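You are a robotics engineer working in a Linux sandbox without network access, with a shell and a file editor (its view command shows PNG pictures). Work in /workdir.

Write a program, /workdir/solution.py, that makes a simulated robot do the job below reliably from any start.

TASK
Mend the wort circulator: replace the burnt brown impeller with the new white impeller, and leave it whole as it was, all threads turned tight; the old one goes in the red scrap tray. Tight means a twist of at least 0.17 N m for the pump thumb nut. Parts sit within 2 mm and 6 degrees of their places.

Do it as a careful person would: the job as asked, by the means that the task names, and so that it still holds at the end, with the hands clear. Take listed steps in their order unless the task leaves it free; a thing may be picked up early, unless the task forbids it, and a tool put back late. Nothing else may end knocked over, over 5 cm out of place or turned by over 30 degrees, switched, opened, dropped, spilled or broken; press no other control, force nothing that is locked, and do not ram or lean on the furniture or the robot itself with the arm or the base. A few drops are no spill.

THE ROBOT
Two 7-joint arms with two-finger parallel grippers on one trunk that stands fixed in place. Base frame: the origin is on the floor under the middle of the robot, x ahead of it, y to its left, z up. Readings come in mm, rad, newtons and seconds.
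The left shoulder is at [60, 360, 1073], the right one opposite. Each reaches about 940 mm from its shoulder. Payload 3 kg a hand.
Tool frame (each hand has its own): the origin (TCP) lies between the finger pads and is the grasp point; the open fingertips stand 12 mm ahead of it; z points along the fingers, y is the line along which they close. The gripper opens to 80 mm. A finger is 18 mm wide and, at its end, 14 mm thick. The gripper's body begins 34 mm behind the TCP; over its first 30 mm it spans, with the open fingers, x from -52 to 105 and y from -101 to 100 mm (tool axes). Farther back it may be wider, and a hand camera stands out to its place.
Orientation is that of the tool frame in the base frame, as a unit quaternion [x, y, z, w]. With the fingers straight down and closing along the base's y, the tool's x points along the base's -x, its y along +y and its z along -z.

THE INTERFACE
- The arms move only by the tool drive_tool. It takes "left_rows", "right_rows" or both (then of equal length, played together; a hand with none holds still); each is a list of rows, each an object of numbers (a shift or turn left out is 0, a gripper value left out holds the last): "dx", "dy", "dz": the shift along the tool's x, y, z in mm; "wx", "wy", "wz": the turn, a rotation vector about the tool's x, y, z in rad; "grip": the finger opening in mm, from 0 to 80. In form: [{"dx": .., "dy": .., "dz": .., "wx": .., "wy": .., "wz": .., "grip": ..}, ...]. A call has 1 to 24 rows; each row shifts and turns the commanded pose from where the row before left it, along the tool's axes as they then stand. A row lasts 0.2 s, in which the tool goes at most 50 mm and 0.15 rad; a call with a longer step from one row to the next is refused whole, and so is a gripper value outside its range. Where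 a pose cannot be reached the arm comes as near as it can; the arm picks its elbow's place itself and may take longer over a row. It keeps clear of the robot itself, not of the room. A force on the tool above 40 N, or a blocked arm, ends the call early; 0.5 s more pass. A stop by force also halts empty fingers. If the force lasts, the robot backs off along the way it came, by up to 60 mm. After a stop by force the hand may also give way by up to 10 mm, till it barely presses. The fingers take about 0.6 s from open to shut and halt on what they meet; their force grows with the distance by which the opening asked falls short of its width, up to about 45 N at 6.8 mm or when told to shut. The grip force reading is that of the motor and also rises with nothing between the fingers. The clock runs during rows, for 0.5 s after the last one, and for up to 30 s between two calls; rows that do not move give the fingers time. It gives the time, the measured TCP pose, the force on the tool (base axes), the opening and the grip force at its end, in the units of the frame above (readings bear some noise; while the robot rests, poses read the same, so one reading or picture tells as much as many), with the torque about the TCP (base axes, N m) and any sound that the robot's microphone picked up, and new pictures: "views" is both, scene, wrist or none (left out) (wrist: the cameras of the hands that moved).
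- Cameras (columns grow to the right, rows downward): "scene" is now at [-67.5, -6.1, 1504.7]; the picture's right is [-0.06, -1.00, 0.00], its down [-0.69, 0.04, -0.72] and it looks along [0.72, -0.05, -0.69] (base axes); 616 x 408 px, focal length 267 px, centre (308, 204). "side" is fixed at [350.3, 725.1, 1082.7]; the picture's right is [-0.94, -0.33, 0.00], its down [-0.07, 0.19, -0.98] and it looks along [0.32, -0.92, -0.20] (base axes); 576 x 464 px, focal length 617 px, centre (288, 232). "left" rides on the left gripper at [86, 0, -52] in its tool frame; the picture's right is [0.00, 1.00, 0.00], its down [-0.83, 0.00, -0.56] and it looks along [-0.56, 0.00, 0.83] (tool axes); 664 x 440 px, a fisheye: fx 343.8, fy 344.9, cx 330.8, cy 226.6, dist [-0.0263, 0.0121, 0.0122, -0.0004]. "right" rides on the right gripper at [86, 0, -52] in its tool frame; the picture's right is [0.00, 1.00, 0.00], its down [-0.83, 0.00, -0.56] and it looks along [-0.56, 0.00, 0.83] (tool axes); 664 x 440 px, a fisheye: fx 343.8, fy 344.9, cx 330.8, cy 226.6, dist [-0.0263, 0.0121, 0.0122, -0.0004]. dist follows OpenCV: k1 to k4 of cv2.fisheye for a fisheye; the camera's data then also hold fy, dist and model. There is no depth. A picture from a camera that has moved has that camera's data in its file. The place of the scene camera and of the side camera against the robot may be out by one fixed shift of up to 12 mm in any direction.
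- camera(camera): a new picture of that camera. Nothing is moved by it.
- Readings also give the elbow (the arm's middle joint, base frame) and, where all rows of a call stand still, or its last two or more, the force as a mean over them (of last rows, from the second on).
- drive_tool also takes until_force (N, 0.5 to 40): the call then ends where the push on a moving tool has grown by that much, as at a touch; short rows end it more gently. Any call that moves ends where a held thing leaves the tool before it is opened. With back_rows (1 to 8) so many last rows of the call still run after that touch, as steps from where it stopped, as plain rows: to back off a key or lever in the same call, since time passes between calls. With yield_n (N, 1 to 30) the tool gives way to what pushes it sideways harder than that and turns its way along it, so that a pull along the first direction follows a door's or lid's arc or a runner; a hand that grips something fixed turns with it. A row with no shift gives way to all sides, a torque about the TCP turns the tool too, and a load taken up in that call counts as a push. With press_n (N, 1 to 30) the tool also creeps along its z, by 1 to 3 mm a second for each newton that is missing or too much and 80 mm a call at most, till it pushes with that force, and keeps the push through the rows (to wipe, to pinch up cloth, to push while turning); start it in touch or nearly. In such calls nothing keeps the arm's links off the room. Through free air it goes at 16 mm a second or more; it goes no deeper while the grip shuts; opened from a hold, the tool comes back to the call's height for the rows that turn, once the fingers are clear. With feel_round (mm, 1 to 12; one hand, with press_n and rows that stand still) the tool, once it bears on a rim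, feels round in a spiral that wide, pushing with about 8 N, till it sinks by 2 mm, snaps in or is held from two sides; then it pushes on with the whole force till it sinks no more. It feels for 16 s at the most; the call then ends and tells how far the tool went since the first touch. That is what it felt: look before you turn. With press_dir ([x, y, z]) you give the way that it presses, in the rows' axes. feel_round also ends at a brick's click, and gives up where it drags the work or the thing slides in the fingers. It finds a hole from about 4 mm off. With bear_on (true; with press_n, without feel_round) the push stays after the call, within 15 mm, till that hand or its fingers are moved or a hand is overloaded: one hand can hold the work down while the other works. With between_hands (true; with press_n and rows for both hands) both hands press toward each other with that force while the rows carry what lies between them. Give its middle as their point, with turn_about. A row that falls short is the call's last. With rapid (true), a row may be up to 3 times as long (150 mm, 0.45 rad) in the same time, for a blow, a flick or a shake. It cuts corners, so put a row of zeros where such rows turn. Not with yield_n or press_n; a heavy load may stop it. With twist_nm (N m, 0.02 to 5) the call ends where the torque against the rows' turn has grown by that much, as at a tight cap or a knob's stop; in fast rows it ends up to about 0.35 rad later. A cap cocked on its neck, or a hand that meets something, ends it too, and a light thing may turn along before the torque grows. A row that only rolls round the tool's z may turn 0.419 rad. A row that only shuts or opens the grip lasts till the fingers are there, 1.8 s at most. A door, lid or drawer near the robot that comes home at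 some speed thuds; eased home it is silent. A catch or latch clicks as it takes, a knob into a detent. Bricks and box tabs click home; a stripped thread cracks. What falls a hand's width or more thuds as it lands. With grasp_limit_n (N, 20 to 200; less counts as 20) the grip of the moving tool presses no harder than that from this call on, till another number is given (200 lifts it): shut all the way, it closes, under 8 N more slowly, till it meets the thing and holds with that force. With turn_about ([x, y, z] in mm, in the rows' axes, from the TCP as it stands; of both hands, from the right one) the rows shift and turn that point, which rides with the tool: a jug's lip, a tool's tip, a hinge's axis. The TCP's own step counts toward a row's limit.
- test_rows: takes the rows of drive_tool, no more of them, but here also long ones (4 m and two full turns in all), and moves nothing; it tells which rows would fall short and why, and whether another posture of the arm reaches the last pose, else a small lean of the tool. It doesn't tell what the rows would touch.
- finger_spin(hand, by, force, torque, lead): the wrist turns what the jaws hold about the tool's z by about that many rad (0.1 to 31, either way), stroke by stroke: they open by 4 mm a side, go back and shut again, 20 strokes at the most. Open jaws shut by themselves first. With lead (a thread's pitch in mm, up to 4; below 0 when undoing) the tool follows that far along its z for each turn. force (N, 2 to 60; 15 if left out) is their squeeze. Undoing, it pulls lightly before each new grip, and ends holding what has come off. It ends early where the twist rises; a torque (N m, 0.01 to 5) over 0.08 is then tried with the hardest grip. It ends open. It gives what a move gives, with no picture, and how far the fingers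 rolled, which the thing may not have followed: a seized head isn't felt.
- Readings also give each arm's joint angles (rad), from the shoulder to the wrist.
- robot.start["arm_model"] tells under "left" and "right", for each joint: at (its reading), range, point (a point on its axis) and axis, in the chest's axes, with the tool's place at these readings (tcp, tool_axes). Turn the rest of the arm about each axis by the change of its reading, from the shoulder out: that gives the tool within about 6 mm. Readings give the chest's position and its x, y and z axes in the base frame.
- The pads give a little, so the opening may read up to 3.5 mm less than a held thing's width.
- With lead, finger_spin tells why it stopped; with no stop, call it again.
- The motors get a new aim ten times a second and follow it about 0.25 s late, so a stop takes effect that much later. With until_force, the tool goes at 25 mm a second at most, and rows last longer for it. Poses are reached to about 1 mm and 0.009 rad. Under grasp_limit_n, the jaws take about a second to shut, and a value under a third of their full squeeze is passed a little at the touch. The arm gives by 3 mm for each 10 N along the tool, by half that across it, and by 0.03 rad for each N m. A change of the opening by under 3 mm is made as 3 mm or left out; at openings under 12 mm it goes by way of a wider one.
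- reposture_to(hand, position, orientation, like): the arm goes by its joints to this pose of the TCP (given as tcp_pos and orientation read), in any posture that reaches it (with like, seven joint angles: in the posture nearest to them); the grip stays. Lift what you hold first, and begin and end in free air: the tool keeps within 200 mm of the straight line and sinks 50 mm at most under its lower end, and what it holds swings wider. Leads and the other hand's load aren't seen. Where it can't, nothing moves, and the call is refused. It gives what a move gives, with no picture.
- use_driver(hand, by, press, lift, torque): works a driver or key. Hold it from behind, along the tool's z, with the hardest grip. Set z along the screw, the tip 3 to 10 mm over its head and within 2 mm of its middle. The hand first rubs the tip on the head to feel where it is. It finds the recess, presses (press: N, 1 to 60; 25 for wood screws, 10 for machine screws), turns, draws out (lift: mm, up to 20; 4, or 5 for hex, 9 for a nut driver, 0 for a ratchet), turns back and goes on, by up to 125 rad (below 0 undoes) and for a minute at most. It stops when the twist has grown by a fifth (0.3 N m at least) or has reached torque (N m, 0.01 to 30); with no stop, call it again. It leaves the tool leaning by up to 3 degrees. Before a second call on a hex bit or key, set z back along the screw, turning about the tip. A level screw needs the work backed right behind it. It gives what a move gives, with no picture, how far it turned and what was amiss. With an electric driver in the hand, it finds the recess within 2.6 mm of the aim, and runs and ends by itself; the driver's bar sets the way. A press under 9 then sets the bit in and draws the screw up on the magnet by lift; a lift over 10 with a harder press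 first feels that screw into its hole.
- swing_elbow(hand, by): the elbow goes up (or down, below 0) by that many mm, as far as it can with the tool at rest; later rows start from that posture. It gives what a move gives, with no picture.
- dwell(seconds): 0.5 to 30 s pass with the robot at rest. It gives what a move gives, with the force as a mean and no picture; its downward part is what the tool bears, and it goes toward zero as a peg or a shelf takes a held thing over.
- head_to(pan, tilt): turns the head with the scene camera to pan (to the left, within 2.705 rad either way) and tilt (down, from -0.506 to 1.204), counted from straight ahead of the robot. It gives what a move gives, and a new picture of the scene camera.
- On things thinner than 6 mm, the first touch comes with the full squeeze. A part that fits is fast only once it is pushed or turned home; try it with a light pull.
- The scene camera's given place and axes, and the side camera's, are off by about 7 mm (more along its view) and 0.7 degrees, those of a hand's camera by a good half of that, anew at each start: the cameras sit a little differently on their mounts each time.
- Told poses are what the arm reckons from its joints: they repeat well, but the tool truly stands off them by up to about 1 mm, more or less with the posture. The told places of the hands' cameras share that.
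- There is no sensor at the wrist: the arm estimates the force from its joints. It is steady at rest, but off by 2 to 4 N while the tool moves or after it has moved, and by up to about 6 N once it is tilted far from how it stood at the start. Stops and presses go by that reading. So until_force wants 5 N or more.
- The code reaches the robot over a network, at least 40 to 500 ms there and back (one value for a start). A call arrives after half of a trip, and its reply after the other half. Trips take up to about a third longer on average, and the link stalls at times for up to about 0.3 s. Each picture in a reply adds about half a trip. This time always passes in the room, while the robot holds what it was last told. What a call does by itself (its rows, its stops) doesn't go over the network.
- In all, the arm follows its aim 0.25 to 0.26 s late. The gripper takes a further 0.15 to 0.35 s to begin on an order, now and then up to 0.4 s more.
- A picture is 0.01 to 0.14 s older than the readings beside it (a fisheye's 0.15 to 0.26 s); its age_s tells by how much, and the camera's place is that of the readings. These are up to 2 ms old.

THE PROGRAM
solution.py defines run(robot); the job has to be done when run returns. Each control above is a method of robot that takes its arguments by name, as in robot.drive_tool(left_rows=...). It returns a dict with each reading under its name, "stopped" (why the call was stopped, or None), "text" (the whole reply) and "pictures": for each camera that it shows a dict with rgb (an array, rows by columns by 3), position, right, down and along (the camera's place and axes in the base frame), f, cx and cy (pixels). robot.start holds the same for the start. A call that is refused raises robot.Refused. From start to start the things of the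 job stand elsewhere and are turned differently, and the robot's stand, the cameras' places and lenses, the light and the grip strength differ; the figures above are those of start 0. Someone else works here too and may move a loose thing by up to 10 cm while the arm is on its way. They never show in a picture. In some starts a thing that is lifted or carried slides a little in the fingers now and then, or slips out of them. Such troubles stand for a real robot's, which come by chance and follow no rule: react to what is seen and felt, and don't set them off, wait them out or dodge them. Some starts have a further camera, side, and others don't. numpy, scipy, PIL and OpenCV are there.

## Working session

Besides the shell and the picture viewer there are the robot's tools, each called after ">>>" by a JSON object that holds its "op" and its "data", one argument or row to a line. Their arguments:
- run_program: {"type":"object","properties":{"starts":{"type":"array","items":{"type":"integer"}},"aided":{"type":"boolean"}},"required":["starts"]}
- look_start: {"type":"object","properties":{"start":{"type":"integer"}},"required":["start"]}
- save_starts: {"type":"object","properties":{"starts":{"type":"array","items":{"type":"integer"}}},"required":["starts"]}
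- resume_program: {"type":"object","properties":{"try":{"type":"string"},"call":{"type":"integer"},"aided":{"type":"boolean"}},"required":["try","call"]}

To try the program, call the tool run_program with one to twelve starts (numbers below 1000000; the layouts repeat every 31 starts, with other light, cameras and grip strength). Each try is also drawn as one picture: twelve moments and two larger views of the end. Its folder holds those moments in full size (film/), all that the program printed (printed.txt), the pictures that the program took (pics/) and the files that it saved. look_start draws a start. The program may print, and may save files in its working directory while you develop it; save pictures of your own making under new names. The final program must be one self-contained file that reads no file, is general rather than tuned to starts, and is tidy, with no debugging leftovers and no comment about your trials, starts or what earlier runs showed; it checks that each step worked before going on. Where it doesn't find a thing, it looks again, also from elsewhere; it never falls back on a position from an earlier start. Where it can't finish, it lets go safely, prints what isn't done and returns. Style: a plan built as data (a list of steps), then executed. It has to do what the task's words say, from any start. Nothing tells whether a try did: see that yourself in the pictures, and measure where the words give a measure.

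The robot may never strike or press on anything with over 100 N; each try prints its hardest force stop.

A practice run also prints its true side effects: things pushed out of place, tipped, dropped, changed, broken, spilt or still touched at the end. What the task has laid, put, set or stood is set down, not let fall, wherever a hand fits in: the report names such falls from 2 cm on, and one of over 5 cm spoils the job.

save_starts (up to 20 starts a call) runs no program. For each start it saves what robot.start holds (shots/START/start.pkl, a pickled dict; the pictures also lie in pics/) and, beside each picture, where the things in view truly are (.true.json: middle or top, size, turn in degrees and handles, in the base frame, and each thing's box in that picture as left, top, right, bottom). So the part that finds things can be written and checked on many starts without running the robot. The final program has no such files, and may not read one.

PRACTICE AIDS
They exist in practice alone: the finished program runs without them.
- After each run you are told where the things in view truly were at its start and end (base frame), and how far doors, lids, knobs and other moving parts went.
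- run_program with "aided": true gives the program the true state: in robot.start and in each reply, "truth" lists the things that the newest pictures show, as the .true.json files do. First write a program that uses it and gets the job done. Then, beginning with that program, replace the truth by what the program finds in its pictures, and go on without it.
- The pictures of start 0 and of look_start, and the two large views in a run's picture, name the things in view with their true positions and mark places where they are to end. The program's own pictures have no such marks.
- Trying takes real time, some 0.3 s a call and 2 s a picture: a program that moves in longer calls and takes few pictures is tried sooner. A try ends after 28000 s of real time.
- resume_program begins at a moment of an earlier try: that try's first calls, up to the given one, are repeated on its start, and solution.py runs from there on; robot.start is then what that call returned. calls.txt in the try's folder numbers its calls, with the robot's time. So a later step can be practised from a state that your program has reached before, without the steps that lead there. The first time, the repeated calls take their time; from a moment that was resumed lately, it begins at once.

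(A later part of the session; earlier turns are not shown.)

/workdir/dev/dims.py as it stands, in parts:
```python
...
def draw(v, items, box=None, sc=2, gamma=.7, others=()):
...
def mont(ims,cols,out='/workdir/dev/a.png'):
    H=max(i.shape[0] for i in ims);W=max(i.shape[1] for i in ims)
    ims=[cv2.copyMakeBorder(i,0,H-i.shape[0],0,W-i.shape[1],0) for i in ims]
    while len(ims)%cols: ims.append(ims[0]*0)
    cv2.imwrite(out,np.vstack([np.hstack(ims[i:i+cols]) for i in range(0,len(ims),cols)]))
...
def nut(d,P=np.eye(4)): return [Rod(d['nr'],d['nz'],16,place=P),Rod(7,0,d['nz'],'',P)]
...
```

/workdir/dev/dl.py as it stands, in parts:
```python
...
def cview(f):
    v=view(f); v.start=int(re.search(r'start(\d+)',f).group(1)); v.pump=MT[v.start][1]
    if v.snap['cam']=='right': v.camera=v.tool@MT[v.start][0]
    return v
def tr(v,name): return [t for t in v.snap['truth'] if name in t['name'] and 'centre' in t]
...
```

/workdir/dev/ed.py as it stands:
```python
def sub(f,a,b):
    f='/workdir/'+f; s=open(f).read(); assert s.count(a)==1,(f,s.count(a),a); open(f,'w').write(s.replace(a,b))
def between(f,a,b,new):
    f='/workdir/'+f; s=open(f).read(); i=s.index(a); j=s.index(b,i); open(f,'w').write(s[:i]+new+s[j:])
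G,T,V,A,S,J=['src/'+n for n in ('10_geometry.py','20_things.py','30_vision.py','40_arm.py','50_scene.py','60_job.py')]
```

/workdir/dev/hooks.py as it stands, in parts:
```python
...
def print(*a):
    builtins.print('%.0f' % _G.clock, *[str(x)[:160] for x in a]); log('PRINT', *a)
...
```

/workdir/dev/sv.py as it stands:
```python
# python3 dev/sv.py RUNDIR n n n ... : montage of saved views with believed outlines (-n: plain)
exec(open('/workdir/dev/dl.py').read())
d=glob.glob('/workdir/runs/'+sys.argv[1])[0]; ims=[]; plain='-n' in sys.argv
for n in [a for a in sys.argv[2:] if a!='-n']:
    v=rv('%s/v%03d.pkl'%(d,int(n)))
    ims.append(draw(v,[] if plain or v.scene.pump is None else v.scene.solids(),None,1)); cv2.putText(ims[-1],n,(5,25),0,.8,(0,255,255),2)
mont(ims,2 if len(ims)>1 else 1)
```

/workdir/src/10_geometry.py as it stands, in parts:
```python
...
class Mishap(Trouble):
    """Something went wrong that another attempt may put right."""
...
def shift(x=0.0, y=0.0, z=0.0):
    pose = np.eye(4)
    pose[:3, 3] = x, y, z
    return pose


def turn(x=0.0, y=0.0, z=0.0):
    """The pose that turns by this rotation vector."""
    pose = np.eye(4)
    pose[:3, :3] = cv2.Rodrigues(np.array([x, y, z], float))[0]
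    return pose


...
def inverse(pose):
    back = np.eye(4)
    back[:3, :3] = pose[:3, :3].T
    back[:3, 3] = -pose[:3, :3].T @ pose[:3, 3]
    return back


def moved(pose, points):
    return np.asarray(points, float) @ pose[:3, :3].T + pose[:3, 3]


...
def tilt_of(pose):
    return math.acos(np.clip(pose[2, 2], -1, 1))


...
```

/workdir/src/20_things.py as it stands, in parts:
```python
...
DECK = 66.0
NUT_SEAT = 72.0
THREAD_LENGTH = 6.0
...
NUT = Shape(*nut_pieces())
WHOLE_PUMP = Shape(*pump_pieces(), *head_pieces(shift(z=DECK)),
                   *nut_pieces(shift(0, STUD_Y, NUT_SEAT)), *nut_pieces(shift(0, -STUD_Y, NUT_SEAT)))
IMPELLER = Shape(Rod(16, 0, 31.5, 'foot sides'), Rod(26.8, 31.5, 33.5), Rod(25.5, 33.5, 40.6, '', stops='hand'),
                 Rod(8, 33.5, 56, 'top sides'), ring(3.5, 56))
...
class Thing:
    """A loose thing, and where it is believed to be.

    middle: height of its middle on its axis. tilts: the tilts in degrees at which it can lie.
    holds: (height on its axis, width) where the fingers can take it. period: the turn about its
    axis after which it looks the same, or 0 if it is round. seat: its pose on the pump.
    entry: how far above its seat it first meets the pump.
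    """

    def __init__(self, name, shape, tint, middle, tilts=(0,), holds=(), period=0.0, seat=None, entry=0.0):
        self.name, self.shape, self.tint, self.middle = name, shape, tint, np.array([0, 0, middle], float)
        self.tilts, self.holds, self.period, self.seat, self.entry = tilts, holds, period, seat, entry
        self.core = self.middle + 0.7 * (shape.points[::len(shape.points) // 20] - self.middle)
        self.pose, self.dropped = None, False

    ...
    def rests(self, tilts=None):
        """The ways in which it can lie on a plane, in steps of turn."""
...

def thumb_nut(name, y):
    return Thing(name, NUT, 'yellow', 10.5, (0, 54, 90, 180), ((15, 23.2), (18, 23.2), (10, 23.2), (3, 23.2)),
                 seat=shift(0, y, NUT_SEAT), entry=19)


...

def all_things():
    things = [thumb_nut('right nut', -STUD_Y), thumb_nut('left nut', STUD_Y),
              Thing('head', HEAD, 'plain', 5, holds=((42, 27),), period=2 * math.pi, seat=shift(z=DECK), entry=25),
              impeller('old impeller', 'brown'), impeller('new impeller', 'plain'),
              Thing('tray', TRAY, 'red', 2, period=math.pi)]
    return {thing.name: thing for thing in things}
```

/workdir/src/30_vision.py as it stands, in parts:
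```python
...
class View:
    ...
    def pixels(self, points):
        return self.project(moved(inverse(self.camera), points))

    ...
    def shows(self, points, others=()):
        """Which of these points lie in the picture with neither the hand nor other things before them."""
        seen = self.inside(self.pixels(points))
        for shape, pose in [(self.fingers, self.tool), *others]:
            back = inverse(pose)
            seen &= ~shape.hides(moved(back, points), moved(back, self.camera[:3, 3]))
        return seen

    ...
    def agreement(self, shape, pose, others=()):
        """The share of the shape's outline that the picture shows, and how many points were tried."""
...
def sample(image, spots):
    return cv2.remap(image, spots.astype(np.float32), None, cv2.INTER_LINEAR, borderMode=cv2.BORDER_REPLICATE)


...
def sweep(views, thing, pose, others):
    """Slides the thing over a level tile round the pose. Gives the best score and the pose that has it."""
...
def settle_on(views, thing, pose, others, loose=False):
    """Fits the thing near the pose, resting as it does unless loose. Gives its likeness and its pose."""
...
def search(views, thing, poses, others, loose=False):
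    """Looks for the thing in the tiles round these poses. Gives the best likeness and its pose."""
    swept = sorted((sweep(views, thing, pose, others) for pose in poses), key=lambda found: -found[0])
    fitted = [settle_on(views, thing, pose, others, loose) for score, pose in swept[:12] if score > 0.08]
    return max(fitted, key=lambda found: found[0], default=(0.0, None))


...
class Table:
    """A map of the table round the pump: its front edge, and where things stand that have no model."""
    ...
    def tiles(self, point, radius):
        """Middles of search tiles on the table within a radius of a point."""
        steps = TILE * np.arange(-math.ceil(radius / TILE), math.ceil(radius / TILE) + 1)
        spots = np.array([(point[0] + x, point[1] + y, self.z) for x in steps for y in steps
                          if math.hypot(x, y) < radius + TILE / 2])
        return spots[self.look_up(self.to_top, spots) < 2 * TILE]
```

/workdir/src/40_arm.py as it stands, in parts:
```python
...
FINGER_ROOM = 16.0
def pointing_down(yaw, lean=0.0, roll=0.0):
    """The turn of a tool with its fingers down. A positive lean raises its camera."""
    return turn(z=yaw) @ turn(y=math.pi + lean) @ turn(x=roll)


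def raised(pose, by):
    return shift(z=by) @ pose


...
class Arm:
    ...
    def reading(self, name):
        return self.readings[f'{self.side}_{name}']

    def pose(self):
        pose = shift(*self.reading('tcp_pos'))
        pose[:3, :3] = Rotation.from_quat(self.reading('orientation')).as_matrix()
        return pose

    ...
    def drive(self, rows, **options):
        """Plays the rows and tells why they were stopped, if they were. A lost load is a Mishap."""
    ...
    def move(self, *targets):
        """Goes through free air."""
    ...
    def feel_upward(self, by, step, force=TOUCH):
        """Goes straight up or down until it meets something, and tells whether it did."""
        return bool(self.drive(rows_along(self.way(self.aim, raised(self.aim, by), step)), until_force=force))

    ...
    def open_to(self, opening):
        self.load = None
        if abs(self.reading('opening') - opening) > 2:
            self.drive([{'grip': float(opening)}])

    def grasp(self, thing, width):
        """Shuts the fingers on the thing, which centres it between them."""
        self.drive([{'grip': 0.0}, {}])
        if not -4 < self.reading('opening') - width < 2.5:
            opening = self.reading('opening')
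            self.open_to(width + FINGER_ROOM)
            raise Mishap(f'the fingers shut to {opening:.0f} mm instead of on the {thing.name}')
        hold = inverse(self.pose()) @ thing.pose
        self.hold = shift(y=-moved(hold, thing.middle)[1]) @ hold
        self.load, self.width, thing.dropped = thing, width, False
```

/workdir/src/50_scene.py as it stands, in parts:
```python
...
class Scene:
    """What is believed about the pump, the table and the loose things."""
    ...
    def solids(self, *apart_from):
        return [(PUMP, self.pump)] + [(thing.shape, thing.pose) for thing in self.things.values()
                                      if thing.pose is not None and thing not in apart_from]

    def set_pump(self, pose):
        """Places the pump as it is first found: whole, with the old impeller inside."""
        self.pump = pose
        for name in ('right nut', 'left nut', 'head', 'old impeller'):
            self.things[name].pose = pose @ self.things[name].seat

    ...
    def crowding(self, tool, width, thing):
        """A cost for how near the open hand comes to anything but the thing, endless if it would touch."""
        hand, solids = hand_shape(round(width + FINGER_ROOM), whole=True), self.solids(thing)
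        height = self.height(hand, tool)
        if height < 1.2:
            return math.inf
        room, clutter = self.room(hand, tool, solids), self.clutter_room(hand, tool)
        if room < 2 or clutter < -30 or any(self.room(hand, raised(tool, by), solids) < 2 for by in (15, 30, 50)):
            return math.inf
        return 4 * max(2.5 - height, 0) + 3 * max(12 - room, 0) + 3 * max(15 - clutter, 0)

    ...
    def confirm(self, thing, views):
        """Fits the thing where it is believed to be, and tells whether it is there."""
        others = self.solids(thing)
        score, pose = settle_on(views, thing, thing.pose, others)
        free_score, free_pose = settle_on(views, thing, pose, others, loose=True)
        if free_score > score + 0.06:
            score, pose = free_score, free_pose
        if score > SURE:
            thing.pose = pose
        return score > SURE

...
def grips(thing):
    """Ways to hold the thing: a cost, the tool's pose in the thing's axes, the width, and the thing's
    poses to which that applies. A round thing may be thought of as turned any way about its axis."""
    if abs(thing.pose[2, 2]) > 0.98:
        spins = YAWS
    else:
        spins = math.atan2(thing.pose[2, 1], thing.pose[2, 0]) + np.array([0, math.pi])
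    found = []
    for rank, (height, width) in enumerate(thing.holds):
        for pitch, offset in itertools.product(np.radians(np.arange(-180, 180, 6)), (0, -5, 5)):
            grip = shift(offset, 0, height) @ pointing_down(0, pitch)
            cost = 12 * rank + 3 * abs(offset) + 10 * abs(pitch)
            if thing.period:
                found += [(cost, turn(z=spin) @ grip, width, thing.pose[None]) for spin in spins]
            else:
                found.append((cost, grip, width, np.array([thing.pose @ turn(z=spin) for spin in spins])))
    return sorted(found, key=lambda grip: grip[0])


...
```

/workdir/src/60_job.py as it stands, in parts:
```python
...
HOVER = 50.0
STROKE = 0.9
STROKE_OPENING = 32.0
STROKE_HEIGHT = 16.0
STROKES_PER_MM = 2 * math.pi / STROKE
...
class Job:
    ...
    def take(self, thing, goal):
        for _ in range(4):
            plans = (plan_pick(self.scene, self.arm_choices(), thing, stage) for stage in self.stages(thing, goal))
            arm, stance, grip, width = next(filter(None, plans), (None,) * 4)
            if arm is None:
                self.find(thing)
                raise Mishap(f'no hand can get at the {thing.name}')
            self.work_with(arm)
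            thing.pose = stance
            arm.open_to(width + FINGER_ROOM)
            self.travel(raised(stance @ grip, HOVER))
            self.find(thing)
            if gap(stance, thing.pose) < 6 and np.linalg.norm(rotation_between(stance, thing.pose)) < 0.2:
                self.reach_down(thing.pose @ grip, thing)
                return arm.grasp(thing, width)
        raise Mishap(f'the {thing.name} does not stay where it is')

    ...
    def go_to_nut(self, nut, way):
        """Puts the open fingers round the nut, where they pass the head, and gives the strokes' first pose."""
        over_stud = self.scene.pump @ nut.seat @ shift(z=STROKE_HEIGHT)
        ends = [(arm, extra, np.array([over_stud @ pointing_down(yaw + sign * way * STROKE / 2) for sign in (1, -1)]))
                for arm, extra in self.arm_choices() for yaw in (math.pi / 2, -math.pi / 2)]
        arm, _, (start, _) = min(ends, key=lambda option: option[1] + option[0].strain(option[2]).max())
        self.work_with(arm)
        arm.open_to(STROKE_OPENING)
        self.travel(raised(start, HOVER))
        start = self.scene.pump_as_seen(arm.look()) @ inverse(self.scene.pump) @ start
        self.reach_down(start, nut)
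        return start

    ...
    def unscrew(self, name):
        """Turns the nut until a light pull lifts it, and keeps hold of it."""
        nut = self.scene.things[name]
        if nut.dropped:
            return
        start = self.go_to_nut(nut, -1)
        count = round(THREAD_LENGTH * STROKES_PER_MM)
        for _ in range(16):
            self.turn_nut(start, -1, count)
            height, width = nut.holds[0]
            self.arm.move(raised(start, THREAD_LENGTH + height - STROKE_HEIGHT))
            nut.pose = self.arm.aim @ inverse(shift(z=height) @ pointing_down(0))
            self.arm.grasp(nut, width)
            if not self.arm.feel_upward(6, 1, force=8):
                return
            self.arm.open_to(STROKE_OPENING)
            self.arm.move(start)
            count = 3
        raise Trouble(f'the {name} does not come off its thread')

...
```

```bash
cd /workdir; cp solution.py dev/sol_018.py; grep -vE "^ *[0-9.]+ +#[0-9]+ [rl] [0-9]+  \[[^S]*$| view v" runs/018_start0/log.txt | grep -vE "twist_nm[^S]*$" | cut -c1-200 | tail -n +6; cat runs/018_start0/printed.txt | tail -5 | cut -c1-600
```

```text
  29.0 ===  unscrew the right nut
  48.8   pump as seen [-0.6  0.3 -0.1] yaw-0.0 tilt0.0
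  52.4    #31 r 10 {'until_force': 7.0} [ -0.5 -52.2  88.6] y64 l0 r-0.1 F [-2.  -1.6 -0.5] Tz 0.07 o 31.5 0.1 
 174.4    #48 r 6 {'until_force': 8} [ -0.1 -51.8  98.9] y64 l-0 r-0.2 F [ 0.8 -1.3 -2.5] Tz -0.08 o 23.0 45.1 
 174.4 ===  set the right nut aside
 175.8    #49 r 4 {'until_force': 30} [  0.  -52.2 115.1] y64 l-0 r-0.2 F [ 0.1 -2.4 -2.2] Tz 0.04 o 23.0 45.3 
 179.1   load right nut moved [-0.3  0.  -0.6] [0.2 0.5 0. ] agree 0.84 | err [-0.7  0.9  0.6] true yaw -124.0 tilt 0
 179.1  carry right nut OnTable [-100. -120.    0.] yaw15.0 tilt0.0
 185.6    #54 r 24 {'until_force': 7.0} [ -99.4 -120.1   19.8] y15 l-0 r0.1 F [-1.9 -3.2  0.1] Tz 0.06 o 22.8 45.1 
 187.2    #55 r 5 {'until_force': 7.0} [ -99.1 -120.6   14.8] y15 l-0 r0.1 F [-1.8 -2.2 -0.4] Tz 0.12 o 22.8 44.7 STOP stopped in row 5 (right hand): the force on the tool changed by as much as was as
 190.2   confirm right nut True [83 84] [ -98.6 -120.6    0. ] yaw15.0 tilt0.0 | err [0.2 0.7 0.1] true yaw -124.0 tilt 0 0.0s
 190.2 ===  unscrew the left nut
 194.8   pump as seen [ 0.1 -0.3  0.1] yaw-0.1 tilt0.0
 200.6    #67 r 10 {'until_force': 7.0} [ 0.1 51.7 88.3] y64 l-0 r0.3 F [ 0.3 -1.8  0.5] Tz 0.15 o 31.8 0.1 
 319.4    #84 r 6 {'until_force': 8} [ 0.2 51.3 92.9] y64 l-0 r0.2 F [ 1.5 -1.2 -0.9] Tz -0.04 o 22.5 44.6 STOP stopped in row 6 (right hand): the force on the tool changed by as much as was asked; th
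 334.1    #90 r 6 {'until_force': 8} [-0.4 51.8 98.5] y64 l-0 r-0.0 F [ 4.7 -1.5 -3.7] Tz -0.2 o 23.0 44.7 
 334.1 ===  set the left nut aside
 335.7    #91 r 5 {'until_force': 30} [ -0.9  52.9 115.2] y64 l-0 r-0.1 F [-0.4  0.4 -3.1] Tz -0.11 o 23.0 45.2 
 340.0   load left nut moved [-0.5 -0.  -0.7] [-0.1 -0.1 -0. ] agree 0.79 | err [-0.2 -0.4  0.9] true yaw -23.0 tilt 0
 340.0  carry left nut OnTable [-120.   40.    0.] yaw-15.0 tilt0.0
 347.6    #97 r 24 {'until_force': 7.0} [-120.    40.3   20.4] y-15 l0 r-0.2 F [-1.1 -2.7 -1.7] Tz 0.15 o 22.8 45.0 
 348.9    #98 r 5 {'until_force': 7.0} [-119.9   40.4   15.4] y-15 l0 r-0.2 F [-0.9 -2.4 -0.6] Tz 0.15 o 22.8 45.3 STOP stopped in row 4 (right hand): the force on the tool changed by as much as was a
 351.9   confirm left nut True [85 86] [-119.8   40.1    0. ] yaw-15.0 tilt0.0 | err [-0.2  0.2  0.1] true yaw -24.0 tilt 0 0.0s
 351.9 ===  set the head aside
 351.9  plan head OnTable 0 ('right', '[  0.   0. 108.] y30 l0 r0.0', 'grip', array([ 0.,  0., 42.])) 0.3s
 356.8   confirm head True [76 76] [-0.3 -0.2 66.1] yaw-0.1 tilt0.1 | err [-0.4 -0.3  0.2] true yaw -90.0 tilt 0 0.1s
 361.5    #109 r 10 {'until_force': 7.0} [  0.2   0.6 107.6] y30 l0 r-0.0 F [-2.4 -2.4 -0.5] Tz 0.01 o 42.8 0.1 
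 365.5    #111 r 9 {'until_force': 30} [ -0.6  -0.3 141.3] y30 l0 r-0.0 F [-1.4 -1.5 -4.8] Tz -0.1 o 27.0 45.5 
 369.2   load head moved [-0.3  0.  -0.2] [ 0.2 -0.1  0.2] agree 0.75 | err [-0.2  0.3  0.8] true yaw -120.0 tilt 0
 369.2  carry head OnTable [ -40. -300.    0.] yaw-30.0 tilt0.0
 377.1    #117 r 24 {'until_force': 7.0} [ -39.9 -300.1   46.3] y-0 l0 r0.1 F [-1.7 -2.8 -2.6] Tz 0.15 o 27.0 44.8 
 378.6    #118 r 5 {'until_force': 7.0} [ -39.  -300.1   41.8] y-0 l0 r-0.0 F [-1.5 -0.8 -0.2] Tz 0.09 o 27.0 44.8 STOP stopped in row 5 (right hand): the force on the tool changed by as much as was a
 381.8   confirm head True [72 72] [ -40.4 -300.1    0.1] yaw-29.9 tilt0.1 | err [-0.5  0.5  0.2] true yaw -120.0 tilt 0 0.1s
 381.8 ===  put the old impeller in the tray
 381.8  plan old impeller InTray  ('right', '[ 0.  0. 93.] y30 l-0 r0.0', 'grip', array([ 0.,  0., 57.])) 0.1s
 386.4   confirm old impeller True [64 68] [ 0.1  0.3 36. ] yaw30.0 tilt0.1 | err [-0.   0.3  0.1] true yaw -90.0 tilt 0 0.1s
 391.3    #129 r 10 {'until_force': 7.0} [ 0.1  0.2 93.8] y30 l-0 r-0.0 F [-2.1 -0.4 -0.8] Tz 0.23 o 32.0 0.0 
 395.5    #131 r 11 {'until_force': 30} [ -0.3   0.1 134.7] y30 l-0 r-0.0 F [-0.2 -0.4 -2.9] Tz -0.23 o 14.8 45.7 
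 398.3   confirm tray True [71 87] [-36.6 151.8   2.7] yaw-2.7 tilt0.9 | err [-0.9 -0.3  2.8] true yaw -3.0 tilt 0 0.0s
 399.4   load old impeller moved [-0.5 -0.2  0.3] [-0.3  0.1  0. ] agree 0.69 | err [0.7 1.  0. ] true yaw -75.0 tilt 1
 399.4  carry old impeller InTray [-37.4 153.4   4. ] yaw45.0 tilt0.0
 406.0    #138 r 24 {'until_force': 7.0} [-37.4 152.6  66.9] y45 l-0 r-0.6 F [-1.4 -2.6 -0.4] Tz 0.15 o 14.8 45.0 
 407.7    #139 r 5 {'until_force': 7.0} [-37.2 152.7  61.6] y45 l-0 r-0.6 F [-1.5 -2.  -0.1] Tz 0.12 o 14.8 45.0 STOP stopped in row 5 (right hand): the force on the tool changed by as much as was ask
 410.7   confirm old impeller True [72 72] [-37.8 152.7   4. ] yaw45.0 tilt0.0 | err [-0.1  0.4  0.1] true yaw -74.0 tilt 0 0.0s
 410.7 ===  fit the new impeller
 410.7  plan new impeller OnPump  ('right', '[ -18.7 -151.2   57. ] y30 l-0 r0.0', 'grip', array([ 0.,  0., 57.])) 0.1s
 414.6   confirm new impeller True [71 72] [ -19.6 -151.2   -0.1] yaw29.6 tilt0.0 | err [0.4 0.7 0. ] true yaw 129.0 tilt 0 0.0s
 418.3    #148 r 10 {'until_force': 7.0} [ -20.  -151.5   58.6] y30 l-0 r0.4 F [-1.  -1.3 -1.7] Tz 0.18 o 31.8 0.0 
 420.7    #150 r 2 {'until_force': 30} [ -20.5 -151.1   66.3] y30 l-0 r0.4 F [-0.2 -2.8 -2.6] Tz -0.02 o 15.0 45.3 
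 423.9   load new impeller moved [-0.3  0.6 -0.1] [ 0.5  0.1 -0. ] agree 0.72 | err [-0.1  0.5 -0.2] true yaw 129.0 tilt 0
 423.9   pump as seen [-0.1 -0.3  0.2] yaw-0.1 tilt0.1
 423.9  carry new impeller OnPump [-0.2 -0.3 36.2] yaw29.9 tilt0.1
 430.9    #156 r 20 {'until_force': 7.0} [-0.3 -0.3 94.5] y30 l-1 r0.9 F [ 0.7 -1.6 -1.3] Tz 0.08 o 15.0 44.6 STOP stopped in row 20 (right hand): the force on the tool changed by as much as was asked
 433.9   confirm new impeller True [78 78] [ 0.  -0.7 36.2] yaw30.0 tilt0.1 | err [-0.1  0.2  0.3] true yaw 130.0 tilt 0 0.0s
 433.9 ===  put the head back
 433.9  plan head OnPump  ('right', '[ -40.4 -300.1   42.1] y0 l-0 r-0.1', 'grip', array([ 0.,  0., 42.])) 0.3s
 438.8   confirm head False [ 7 10] [ -40.4 -300.1    0.1] yaw-29.9 tilt0.1 | err [-67.5 -17.5   0.2] true yaw -119.0 tilt 0 0.1s
 441.2   confirm head False [10 11] [ -40.4 -300.1    0.1] yaw-29.9 tilt0.1 | err [-67.5 -17.5   0.2] true yaw -119.0 tilt 0 0.1s
 443.3   seek head True [71 71 71 68] [  26.2 -281.8   -0.1] yaw-28.5 tilt0.0 | err [-1.1  1.  -0. ] true yaw -119.0 tilt 0 11.0s
 443.3  plan head OnPump  ('right', '[  26.2 -281.8   41.9] y2 l-0 r0.0', 'grip', array([ 0.,  0., 42.])) 0.3s
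 457.7   confirm head True [72 72] [  26.8 -282.4   -0. ] yaw-28.5 tilt0.0 | err [-0.5  0.5  0.1] true yaw -119.0 tilt 0 0.1s
 462.4    #176 r 10 {'until_force': 7.0} [  27.4 -282.9   41.6] y1 l0 r0.2 F [-1.7 -1.5 -0.2] Tz 0.14 o 43.0 0.0 
 464.9    #178 r 2 {'until_force': 30} [  27.  -282.7   49. ] y1 l0 r0.2 F [-1.2 -2.1 -5.2] Tz -0.21 o 27.0 44.7 
 469.1   load head moved [ 0.1  0.1 -0.5] [ 0.1 -0.1  0.2] agree 0.69 | err [-0.7  0.2  1.1] true yaw -90.0 tilt 0
 469.1   pump as seen [-0.1 -0.3 -0.1] yaw0.0 tilt0.0
 469.1  carry head OnPump [-0.1 -0.3 65.9] yaw0.0 tilt0.0
 474.4    #183 r 16 {'until_force': 7.0} [  0.3  -0.  107.8] y30 l0 r0.2 F [ 0.2 -2.2 -2.7] Tz 0.09 o 27.0 45.5 STOP stopped in row 16 (right hand): the force on the tool changed by as much as was ask
 477.4   confirm head True [76 77] [ 0.  -0.1 66.1] yaw0.5 tilt0.1 | err [-0.1 -0.4  0.2] true yaw -89.0 tilt 0 0.1s
 477.4 ===  put the right nut on its stud
 477.4  plan right nut OnPump  ('right', '[ -98.6 -120.6   15. ] y15 l0 r-0.0', 'grip', array([ 0.,  0., 15.])) 0.6s
 482.8   confirm right nut True [84 85] [ -98.9 -120.6    0. ] yaw15.0 tilt0.0 | err [-0.1  0.7  0.1] true yaw -124.0 tilt 0 0.0s
 486.4    #197 r 10 {'until_force': 7.0} [ -99.6 -121.4   14.2] y15 l0 r-0.0 F [-1.8 -1.6  0.7] Tz 0.09 o 39.0 0.2 
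 490.1    #200 r 2 {'until_force': 30} [ -98.8 -120.3   22.8] y15 l0 r-0.0 F [-2.  -1.1 -2.6] Tz -0.14 o 22.8 45.0 
 494.3   load right nut moved [ 0.2 -0.  -0.5] [0.1 0.5 0. ] agree 0.79 | err [-0.7 -0.   0.8] true yaw -49.0 tilt 0
 494.3   pump as seen [-0.6  0.3  0. ] yaw0.1 tilt0.0
 494.3  carry right nut OnPump [ -0.5 -51.7  72. ] yaw90.1 tilt0.0
 498.1    #205 r 14 {'until_force': 7.0} [ -0.6 -52.1  93.5] y90 l-1 r0.0 F [-0.3 -2.3 -1.2] Tz 0.11 o 22.8 44.1 STOP stopped in row 10 (right hand): the force on the tool changed by as much as was as
 501.1   confirm right nut True [72 75] [ -0.6 -51.8  78. ] yaw90.1 tilt0.0 | err [-0.3  0.2  0.1] true yaw -48.0 tilt 0 0.0s
 501.1 ===  put the left nut on its stud
 501.1  plan left nut OnPump  ('right', '[-119.8   40.1   15. ] y-15 l0 r-0.0', 'grip', array([ 0.,  0., 15.])) 1.9s
 509.4   confirm left nut True [85 86] [-119.7   40.2    0. ] yaw-15.0 tilt0.0 | err [-0.1  0.3  0.1] true yaw -24.0 tilt 0 0.0s
 514.0    #229 r 10 {'until_force': 7.0} [-119.4   40.4   15.2] y-15 l0 r0.1 F [ 0.3 -1.5 -0.5] Tz 0.1 o 39.8 0.1 
 516.8    #231 r 2 {'until_force': 30} [-119.5   40.2   23.1] y-15 l0 r0.1 F [-1.8 -1.5 -3. ] Tz 0.0 o 22.8 45.2 
 521.8   load left nut moved [ 0.3 -0.  -0.6] [ 0.   0.4 -0. ] agree 0.69 | err [-0.3  0.3  1. ] true yaw 74.0 tilt 0
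 521.8   pump as seen [0.1 0.4 0.7] yaw-0.1 tilt0.0
 521.8  carry left nut OnPump [ 0.3 52.4 72.7] yaw89.9 tilt0.0
 525.9    #236 r 14 {'until_force': 7.0} [ 0.4 52.1 93.5] y90 l-0 r0.2 F [-0.6 -1.6  0.4] Tz 0.09 o 22.5 45.0 STOP stopped in row 12 (right hand): the force on the tool changed by as much as was asked
 528.9   confirm left nut True [70 70] [ 0.7 51.4 78.7] yaw89.9 tilt0.0 | err [ 0.2 -0.5  0.8] true yaw 75.0 tilt 0 0.0s
 528.9 ===  tighten the right nut
 532.5   pump as seen [-0.6 -0.1  0.1] yaw-0.0 tilt0.1
 536.3    #246 r 10 {'until_force': 7.0} [ -0.8 -50.6  88.4] y116 l0 r0.0 F [-0.7 -3.3 -1. ] Tz 0.05 o 31.5 0.0 
 541.4    #248 r 24 {'twist_nm': 0.25} [ -0.3 -52.6  88.5] y116 l-0 r-0.1 F [ 0.5 -2.5 -2.3] Tz -0.06 o 23.8 44.6 STOP stopped in row 9 (right hand): the force on the tool passed its limit at 40 N (th
 633.2    #261 r 24 {'twist_nm': 0.25} [ -0.6 -52.1  87.9] y93 l0 r0.2 F [ 0.  -2.3  0.1] Tz 0.1 o 22.5 44.2 STOP stopped in row 20 (right hand): the torque grew by the amount asked; the commanded pos
 668.1    #268 r 24 {'twist_nm': 0.25} [ -0.6 -51.6  88.3] y84 l-0 r-0.0 F [-1.  -1.4 -1.6] Tz 0.08 o 31.8 0.0 STOP stopped in row 5 (right hand): the torque grew by the amount asked; the commanded po
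 672.3    #271 r 8 {'twist_nm': 0.25} [ -0.8 -52.1  87.7] y105 l-0 r-0.1 F [ 0.1  0.5 -2. ] Tz 0.05 o 22.8 44.6 STOP stopped in row 4 (right hand): the torque grew by the amount asked; the commanded p
 676.1    #274 r 8 {'twist_nm': 0.25} [ -0.8 -51.8  88.1] y102 l-0 r-0.1 F [ 0.3 -2.4 -2.1] Tz 0.33 o 22.8 44.6 STOP stopped in row 4 (right hand): the torque grew by the amount asked; the commanded p
 700.2   pump as seen [-0.6 -0.   0.3] yaw0.0 tilt0.0
 700.2   height right nut -0.24 | err [-0.3 -0.1  0.1] true yaw -62.0 tilt 0
 700.2 ===  tighten the left nut
 705.3   pump as seen [ 0.7  0.  -0.2] yaw-0.1 tilt0.0
 708.9    #287 r 10 {'until_force': 7.0} [ 1.5 52.3 87.9] y115 l-0 r-0.2 F [-1.8  0.1 -0.6] Tz 0.14 o 32.0 0.1 
 749.6    #292 r 24 {'twist_nm': 0.25} [ 1.4 51.5 88.5] y64 l-0 r-0.2 F [ 1.1 -1.1 -3.3] Tz 0.24 o 32.0 0.1 STOP stopped in row 13 (right hand): the torque grew by the amount asked; the commanded pose
 806.0    #300 r 24 {'twist_nm': 0.25} [ 0.6 52.  86.9] y64 l-0 r0.2 F [-1.4 -1.1 -0.1] Tz 0.12 o 32.0 0.0 STOP stopped in row 21 (right hand): the torque grew by the amount asked; the commanded pose 
 834.5    #305 r 24 {'twist_nm': 0.25} [ 0.2 52.  87.2] y78 l-0 r0.1 F [-0.6 -0.4 -0.7] Tz 0.03 o 32.5 0.1 STOP stopped in row 13 (right hand): the torque grew by the amount asked; the commanded pose 
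 838.0    #307 r 8 {'twist_nm': 0.25} [ 0.5 51.3 87.4] y100 l-0 r0.0 F [-1.5 -0.8 -0.1] Tz 0.15 o 22.8 44.6 STOP stopped in row 4 (right hand): the torque grew by the amount asked; the commanded pose 
 841.9    #310 r 8 {'twist_nm': 0.25} [ 0.3 52.1 87.2] y96 l-0 r0.0 F [-2.7 -4.9 -1.7] Tz 0.14 o 23.0 44.5 STOP stopped in row 4 (right hand): the torque grew by the amount asked; the commanded pose i
 867.5   pump as seen [ 0.7 -0.3  0.1] yaw-0.0 tilt0.0
 867.5   height left nut -0.07 | err [ 0.2 -0.2  0.1] true yaw 54.0 tilt 0
 867.5 ===  see that the pump is whole
 869.6   pump as seen [ 0.1 -0.1 -0.3] yaw0.0 tilt0.0
 869.6   height head 0.04 | err [-0.1 -0.3 -0.2] true yaw -89.0 tilt 0
 869.6   pump as seen [ 0.1 -0.1 -0.3] yaw0.0 tilt0.0
 869.6   height right nut 0.05 | err [ 0.3 -0.2 -0.2] true yaw -62.0 tilt 0
 869.6   pump as seen [ 0.1 -0.1 -0.3] yaw0.0 tilt0.0
 869.6   height left nut 0.08 | err [-0.4  0.  -0.1] true yaw 54.0 tilt 0
 869.6 ===  see that the old impeller is in the tray
 870.9   confirm old impeller True [65 69] [-39.  152.6   4. ] yaw45.1 tilt0.0 | err [-1.3  0.3  0.1] true yaw -74.0 tilt 0 0.0s
 870.9 ===  take the hands away
 874.7 PRINT Done: the new impeller is in, the pump is whole and tight, and the old impeller is in the tray.
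875 Done: the new impeller is in, the pump is whole and tight, and the old impeller is in the tray.
```

View /workdir/runs/018_start0/film.png

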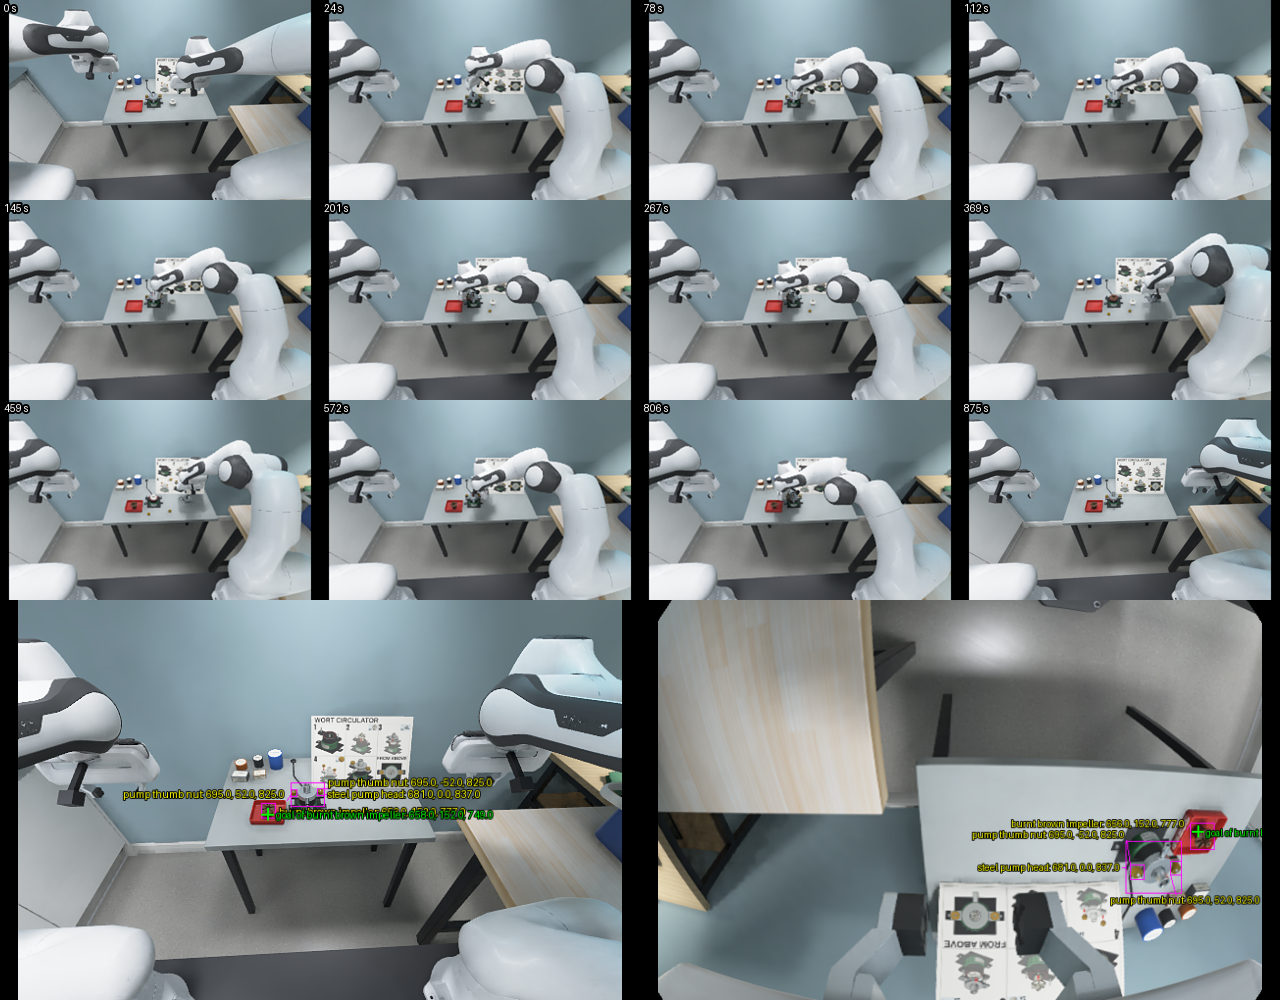

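```bash
cd /workdir; python3 - <<'E'
exec(open('/workdir/dev/ed.py').read())
sub(J,"STROKE = 0.9\n","STROKE = 0.8\n")
sub(J,"over_stud = self.scene.pump @ nut.seat @ shift(z=STROKE_HEIGHT)","over_stud = self.scene.pump @ nut.seat @ shift(0, math.copysign(0.6, nut.seat[1, 3]), STROKE_HEIGHT)")
sub(J,"count = round(THREAD_LENGTH * STROKES_PER_MM)","count = round((THREAD_LENGTH + 0.3) * STROKES_PER_MM)")
sub(S,"if free_score > score + 0.06:","if free_score > score + 0.06 and thing.seat is not None:")
E
cat > dev/t7.py <<'E'
exec(open('/workdir/dev/dl.py').read())
ims=[]
for st in (8,9,13):
    v=cview(glob.glob('runs/013_start%d/snap_*lost.pkl'%st)[0]); t=tr(v,'white')[0]
    T=all_things()['new impeller']; c=np.array([*t['centre'][:2],v.pump[2,3]])
    res=sorted((sweep([v],T,shift(*c)@r,[(WHOLE_PUMP,v.pump)]) for r in T.rests((72,))),key=lambda f:-f[0])
    f=[settle_on([v],T,p,[(WHOLE_PUMP,v.pump)]) for s,p in res[:4]]
    print(st,np.array([s for s,p in res[:4]]),np.array([s for s,p in f]),moved(inverse(v.pump),t['centre']),t['tilt'],t['foot_top_z'])
    p=max(f,key=lambda f:f[0])[1]; u,w=v.pixels(moved(p,T.middle)).astype(int)
    ims+=[draw(v,[],None,1)[:, 100:560],draw(v,[(IMPELLER,p)],(max(u-55,0),max(w-55,0),max(u-55,0)+110,max(w-55,0)+110),4)]
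mont([ims[i] for i in (0,2,4,1,3,5)],3)
E
python3 dev/t7.py
```

```text
8 [0.36 0.36 0.33 0.31] [0.53 0.38 0.38 0.35] [ -75.34 -136.51   22.04] 73 [736.0, 800.0]
9 [0.35 0.22 0.22 0.21] [0.65 0.65 0.26 0.29] [-154.87  -90.11   23.47] 73 [726.0, 811.0]
13 [0.38 0.29 0.25 0.22] [0.59 0.59 0.25 0.32] [  64.04 -314.83   22.96] 72 [728.0, 808.0]
```

View /workdir/dev/a.png

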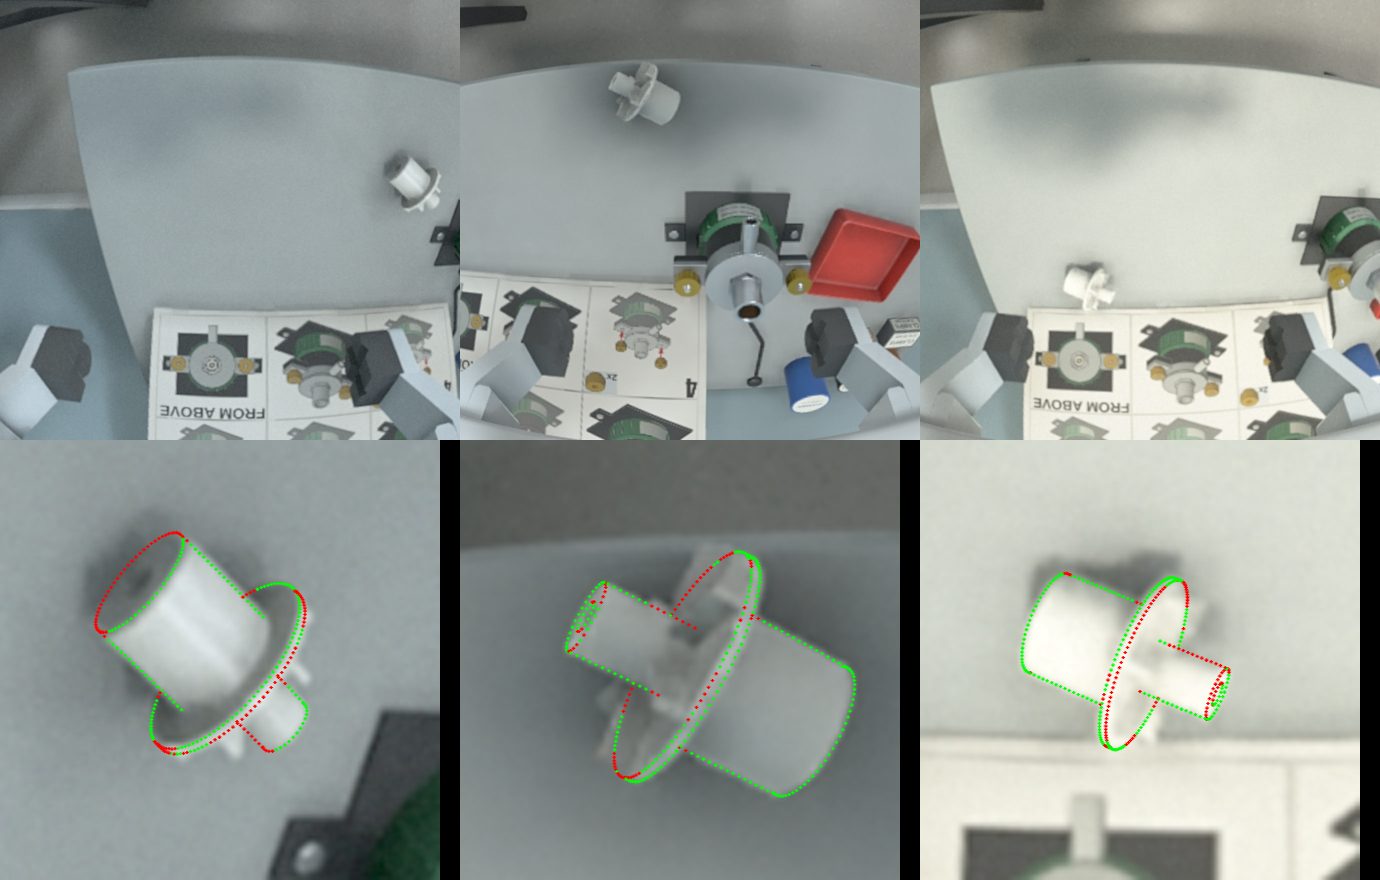

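```bash
cd /workdir; cat > dev/t8.py <<'E'
exec(open('/workdir/dev/dl.py').read())
ims=[]
for st in (13,5,3,9):
    fs=sorted(glob.glob('runs/013_start%d/snap_*.pkl'%st))
    vs=[cview(f) for f in fs if re.search(r'_(s[ABC]|c[015]).pkl',f)]
    P=vs[0].pump
    tb=Table(P,vs,[(WHOLE_PUMP,P)])
    # front line from the map
    ys=np.arange(-380,-80,20); xs=[tb.XS[[i for i in range(75,150) if tb.to_clutter[i,int((y+500)/4)]<=0 and tb.to_clutter[min(i+15,149),int((y+500)/4)]<=0][0]] for y in ys]
    k,b=np.polyfit(ys,xs,1)
    F=P@shift(b+k*-230,-230,0)@turn(z=-math.atan(k))
    # photo-consistency of plane lean
    res=[]
    for lean in range(0,50,2):
        g=np.array([(h*math.tan(math.radians(lean))+3,y,h) for h in range(20,200,3) for y in range(-170,170,3)]); g=moved(F,g)
        vals=[np.where(v.shows(g,[(WHOLE_PUMP,P)]),sample(v.rgb.mean(2),v.pixels(g)[None])[0],np.nan) for v in vs]
        c=[]
        for a,bb in itertools.combinations(vals,2):
            m=~np.isnan(a+bb)
            if m.sum()>300: c.append(np.corrcoef(a[m],bb[m])[0,1])
        res.append(np.mean(c))
    print(st,'front x %.0f'%(b+k*-230),'lean',2*np.argmax(res),'%.2f'%max(res))
E
python3 dev/t8.py
```

```text
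13 front x 94 lean 38 0.93
5 front x 124 lean 30 0.93
3 front x 86 lean 32 0.95
9 front x 62 lean 32 0.96
```

View /workdir/start0/pics/000_side.png

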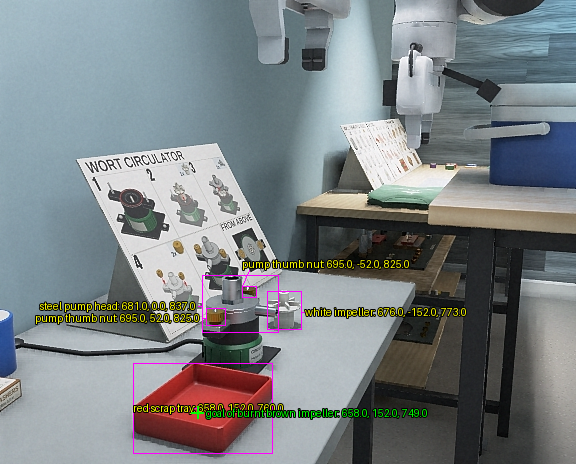

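```bash
cd /workdir; python3 - <<'E'
exec(open('/workdir/dev/ed.py').read())
sub(T,"""    holds: (height on its axis, width) where the fingers can take it. period: the turn about its
    axis after which it looks the same, or 0 if it is round. seat: its pose on the pump.
""","""    holds: where the fingers can take it, the best first. period: the turn about its axis after
    which it looks the same, or 0 if it is round. seat: its pose on the pump.
""")
between(T,"def thumb_nut(","def all_things(",'''def across(width, *heights):
    """Holds across the axis. A hold is a pose whose y axis joins the pads, and the width there."""
    return [(shift(z=height), width) for height in heights]


def end_to_end(length):
    return [(shift(z=length / 2) @ turn(x=sign * math.pi / 2), length) for sign in (1, -1)]


def thumb_nut(name, y):
    return Thing(name, NUT, 'yellow', 10.5, (0, 54, 90, 180), across(23.2, 15, 18, 10, 3) + end_to_end(16),
                 seat=shift(0, y, NUT_SEAT), entry=19)


def impeller(name, tint):
    return Thing(name, IMPELLER, tint, 32, (0, 72, 139, 180), across(16, 57) + across(32, 12) + end_to_end(56),
                 seat=shift(z=36), entry=33)


''')
sub(T,"""holds=((42, 27),), period=2 * math.pi, seat=shift(z=DECK), entry=25),""","""(0,), across(27, 42), 2 * math.pi, seat=shift(z=DECK), entry=25),""")
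sub(S,"for rank, (height, width) in enumerate(thing.holds):","for rank, (hold, width) in enumerate(thing.holds):")
sub(S,"grip = shift(offset, 0, height) @ pointing_down(0, pitch)","grip = hold @ shift(x=offset) @ pointing_down(0, pitch)")
sub(S,"clutter < -30","clutter < -12")
between(A,"    def grasp(","        self.load, self.width, thing.dropped",'''    def grasp(self, thing, grip, width):
        """Shuts the fingers on the thing, which centres it between them."""
        self.drive([{'grip': 0.0}, {}])
        opening = self.reading('opening')
        if not -4 < opening - width < 2.5:
            self.open_to(width + FINGER_ROOM)
            raise Mishap(f'the fingers shut to {opening:.0f} mm instead of on the {thing.name}')
        hold = inverse(self.pose()) @ thing.pose
        self.hold = shift(y=-(hold @ grip)[1, 3]) @ hold
''')
sub(J,"return arm.grasp(thing, width)","return arm.grasp(thing, grip, width)")
between(J,"            height, width = nut.holds[0]\n","            if not self.arm.feel_upward(6","""            self.arm.move(raised(start, THREAD_LENGTH + grip[2, 3] - STROKE_HEIGHT))
            nut.pose = self.arm.aim @ inverse(grip)
            self.arm.grasp(nut, grip, width)
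""")
sub(J,"""        start = self.go_to_nut(nut, -1)
""","""        hold, width = nut.holds[0]
        start, grip = self.go_to_nut(nut, -1), hold @ pointing_down(0)
""")
E
cat > dev/t7.py <<'E'
exec(open('/workdir/dev/dl.py').read())
for st in (8,9,13):
    fs=sorted(glob.glob('runs/013_start%d/snap_*.pkl'%st))
    vs=[cview(f) for f in fs if re.search(r'_(s[ABC]|c\d).pkl',f)]
    P=vs[0].pump; sc=Scene(); sc.set_pump(P)
    for n,key in (('tray','tray'),('new impeller','white')):
        t=[x for v in vs for x in tr(v,key)][0]; sc.things[n].pose=shift(*t['centre'][:2],P[2,3])@turn(z=np.radians(t['yaw']) if n=='tray' else 0)
    sc.table=Table(P,vs,sc.solids())
    v=cview(glob.glob('runs/013_start%d/snap_*lost.pkl'%st)[0]); t=tr(v,'white')[0]
    T=sc.things['new impeller']; o=sc.solids(T)
    res=sorted((sweep([v],T,shift(*c)@r,o) for c in sc.table.tiles(np.array(t['centre'])+(40,-50,0),150) for r in T.rests()),key=lambda f:-f[0])
    for s,p in res[:40:3]:
        l,q=settle_on([v],T,p,o)
        print(st,'%.2f %.2f'%(s,l),moved(inverse(P)@q,T.middle).round(),round(np.degrees(tilt_of(q))),v.agreement(IMPELLER,q,o)[1])
E
python3 dev/t7.py
```

```text
8 0.46 0.35 [ -83. -147.   23.] 144 333
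8 0.43 0.42 [ -80. -149.   22.] 143 262
8 0.40 0.41 [ -81. -148.   23.] 145 267
8 0.37 0.40 [ -87. -147.   24.] 145 261
8 0.35 0.38 [  94. -295.   23.] 140 285
8 0.34 0.40 [ -86. -147.   24.] 145 263
8 0.33 0.31 [ -83. -153.   26.] 70 289
8 0.32 0.34 [ -91. -149.   27.] 69 285
8 0.31 0.40 [  95. -163.   23.] 136 288
8 0.30 0.37 [ -9. -63.  23.] 140 339
8 0.29 0.30 [ -82. -154.   26.] 68 284
8 0.28 0.31 [ -82. -152.   25.] 69 289
8 0.28 0.32 [ -4. -61.  24.] 138 303
8 0.27 0.33 [  92. -174.   23.] 138 309
9 0.64 0.00 [-30.  -5.  32.] 0 121
9 0.58 0.00 [-27.  11.  23.] 140 130
9 0.53 0.00 [-22.   7.  23.] 140 115
9 0.51 0.00 [-14. -15.  24.] 138 114
9 0.49 0.52 [-35.   3.  23.] 141 157
9 0.48 0.00 [-14. -15.  24.] 139 113
9 0.46 0.47 [-36.  -7.  23.] 143 163
9 0.44 0.00 [ 6. 18. 26.] 72 17
9 0.43 0.00 [-16. -20.  23.] 139 118
9 0.41 0.00 [ 44. -46.  22.] 142 104
9 0.41 0.00 [  3. -14.  23.] 139 37
9 0.39 0.00 [ 4.  3. 26.] 72 0
9 0.39 0.00 [ 48. -41.  23.] 139 86
9 0.37 0.00 [-15. -20.  23.] 139 119
13 0.48 0.20 [ 117. -447.   24.] 139 126
13 0.37 0.00 [ 155. -431.   23.] 139 69
13 0.35 0.38 [ 206. -350.   23.] 137 304
13 0.35 0.38 [ 209. -346.   23.] 139 267
13 0.34 0.00 [ 156. -434.   23.] 139 58
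13 0.33 0.00 [ 155. -429.   23.] 138 84
13 0.32 0.37 [ 138. -396.   24.] 137 243
13 0.31 0.43 [ 112. -323.   23.] 139 363
13 0.31 0.37 [ 138. -396.   23.] 137 242
13 0.31 0.37 [ 209. -345.   23.] 138 265
13 0.30 0.37 [ 202. -355.   23.] 140 269
13 0.29 0.36 [ 108. -341.   23.] 139 327
13 0.29 0.00 [ 156. -436.   24.] 139 56
13 0.28 0.29 [  48. -318.   23.] 135 335
```

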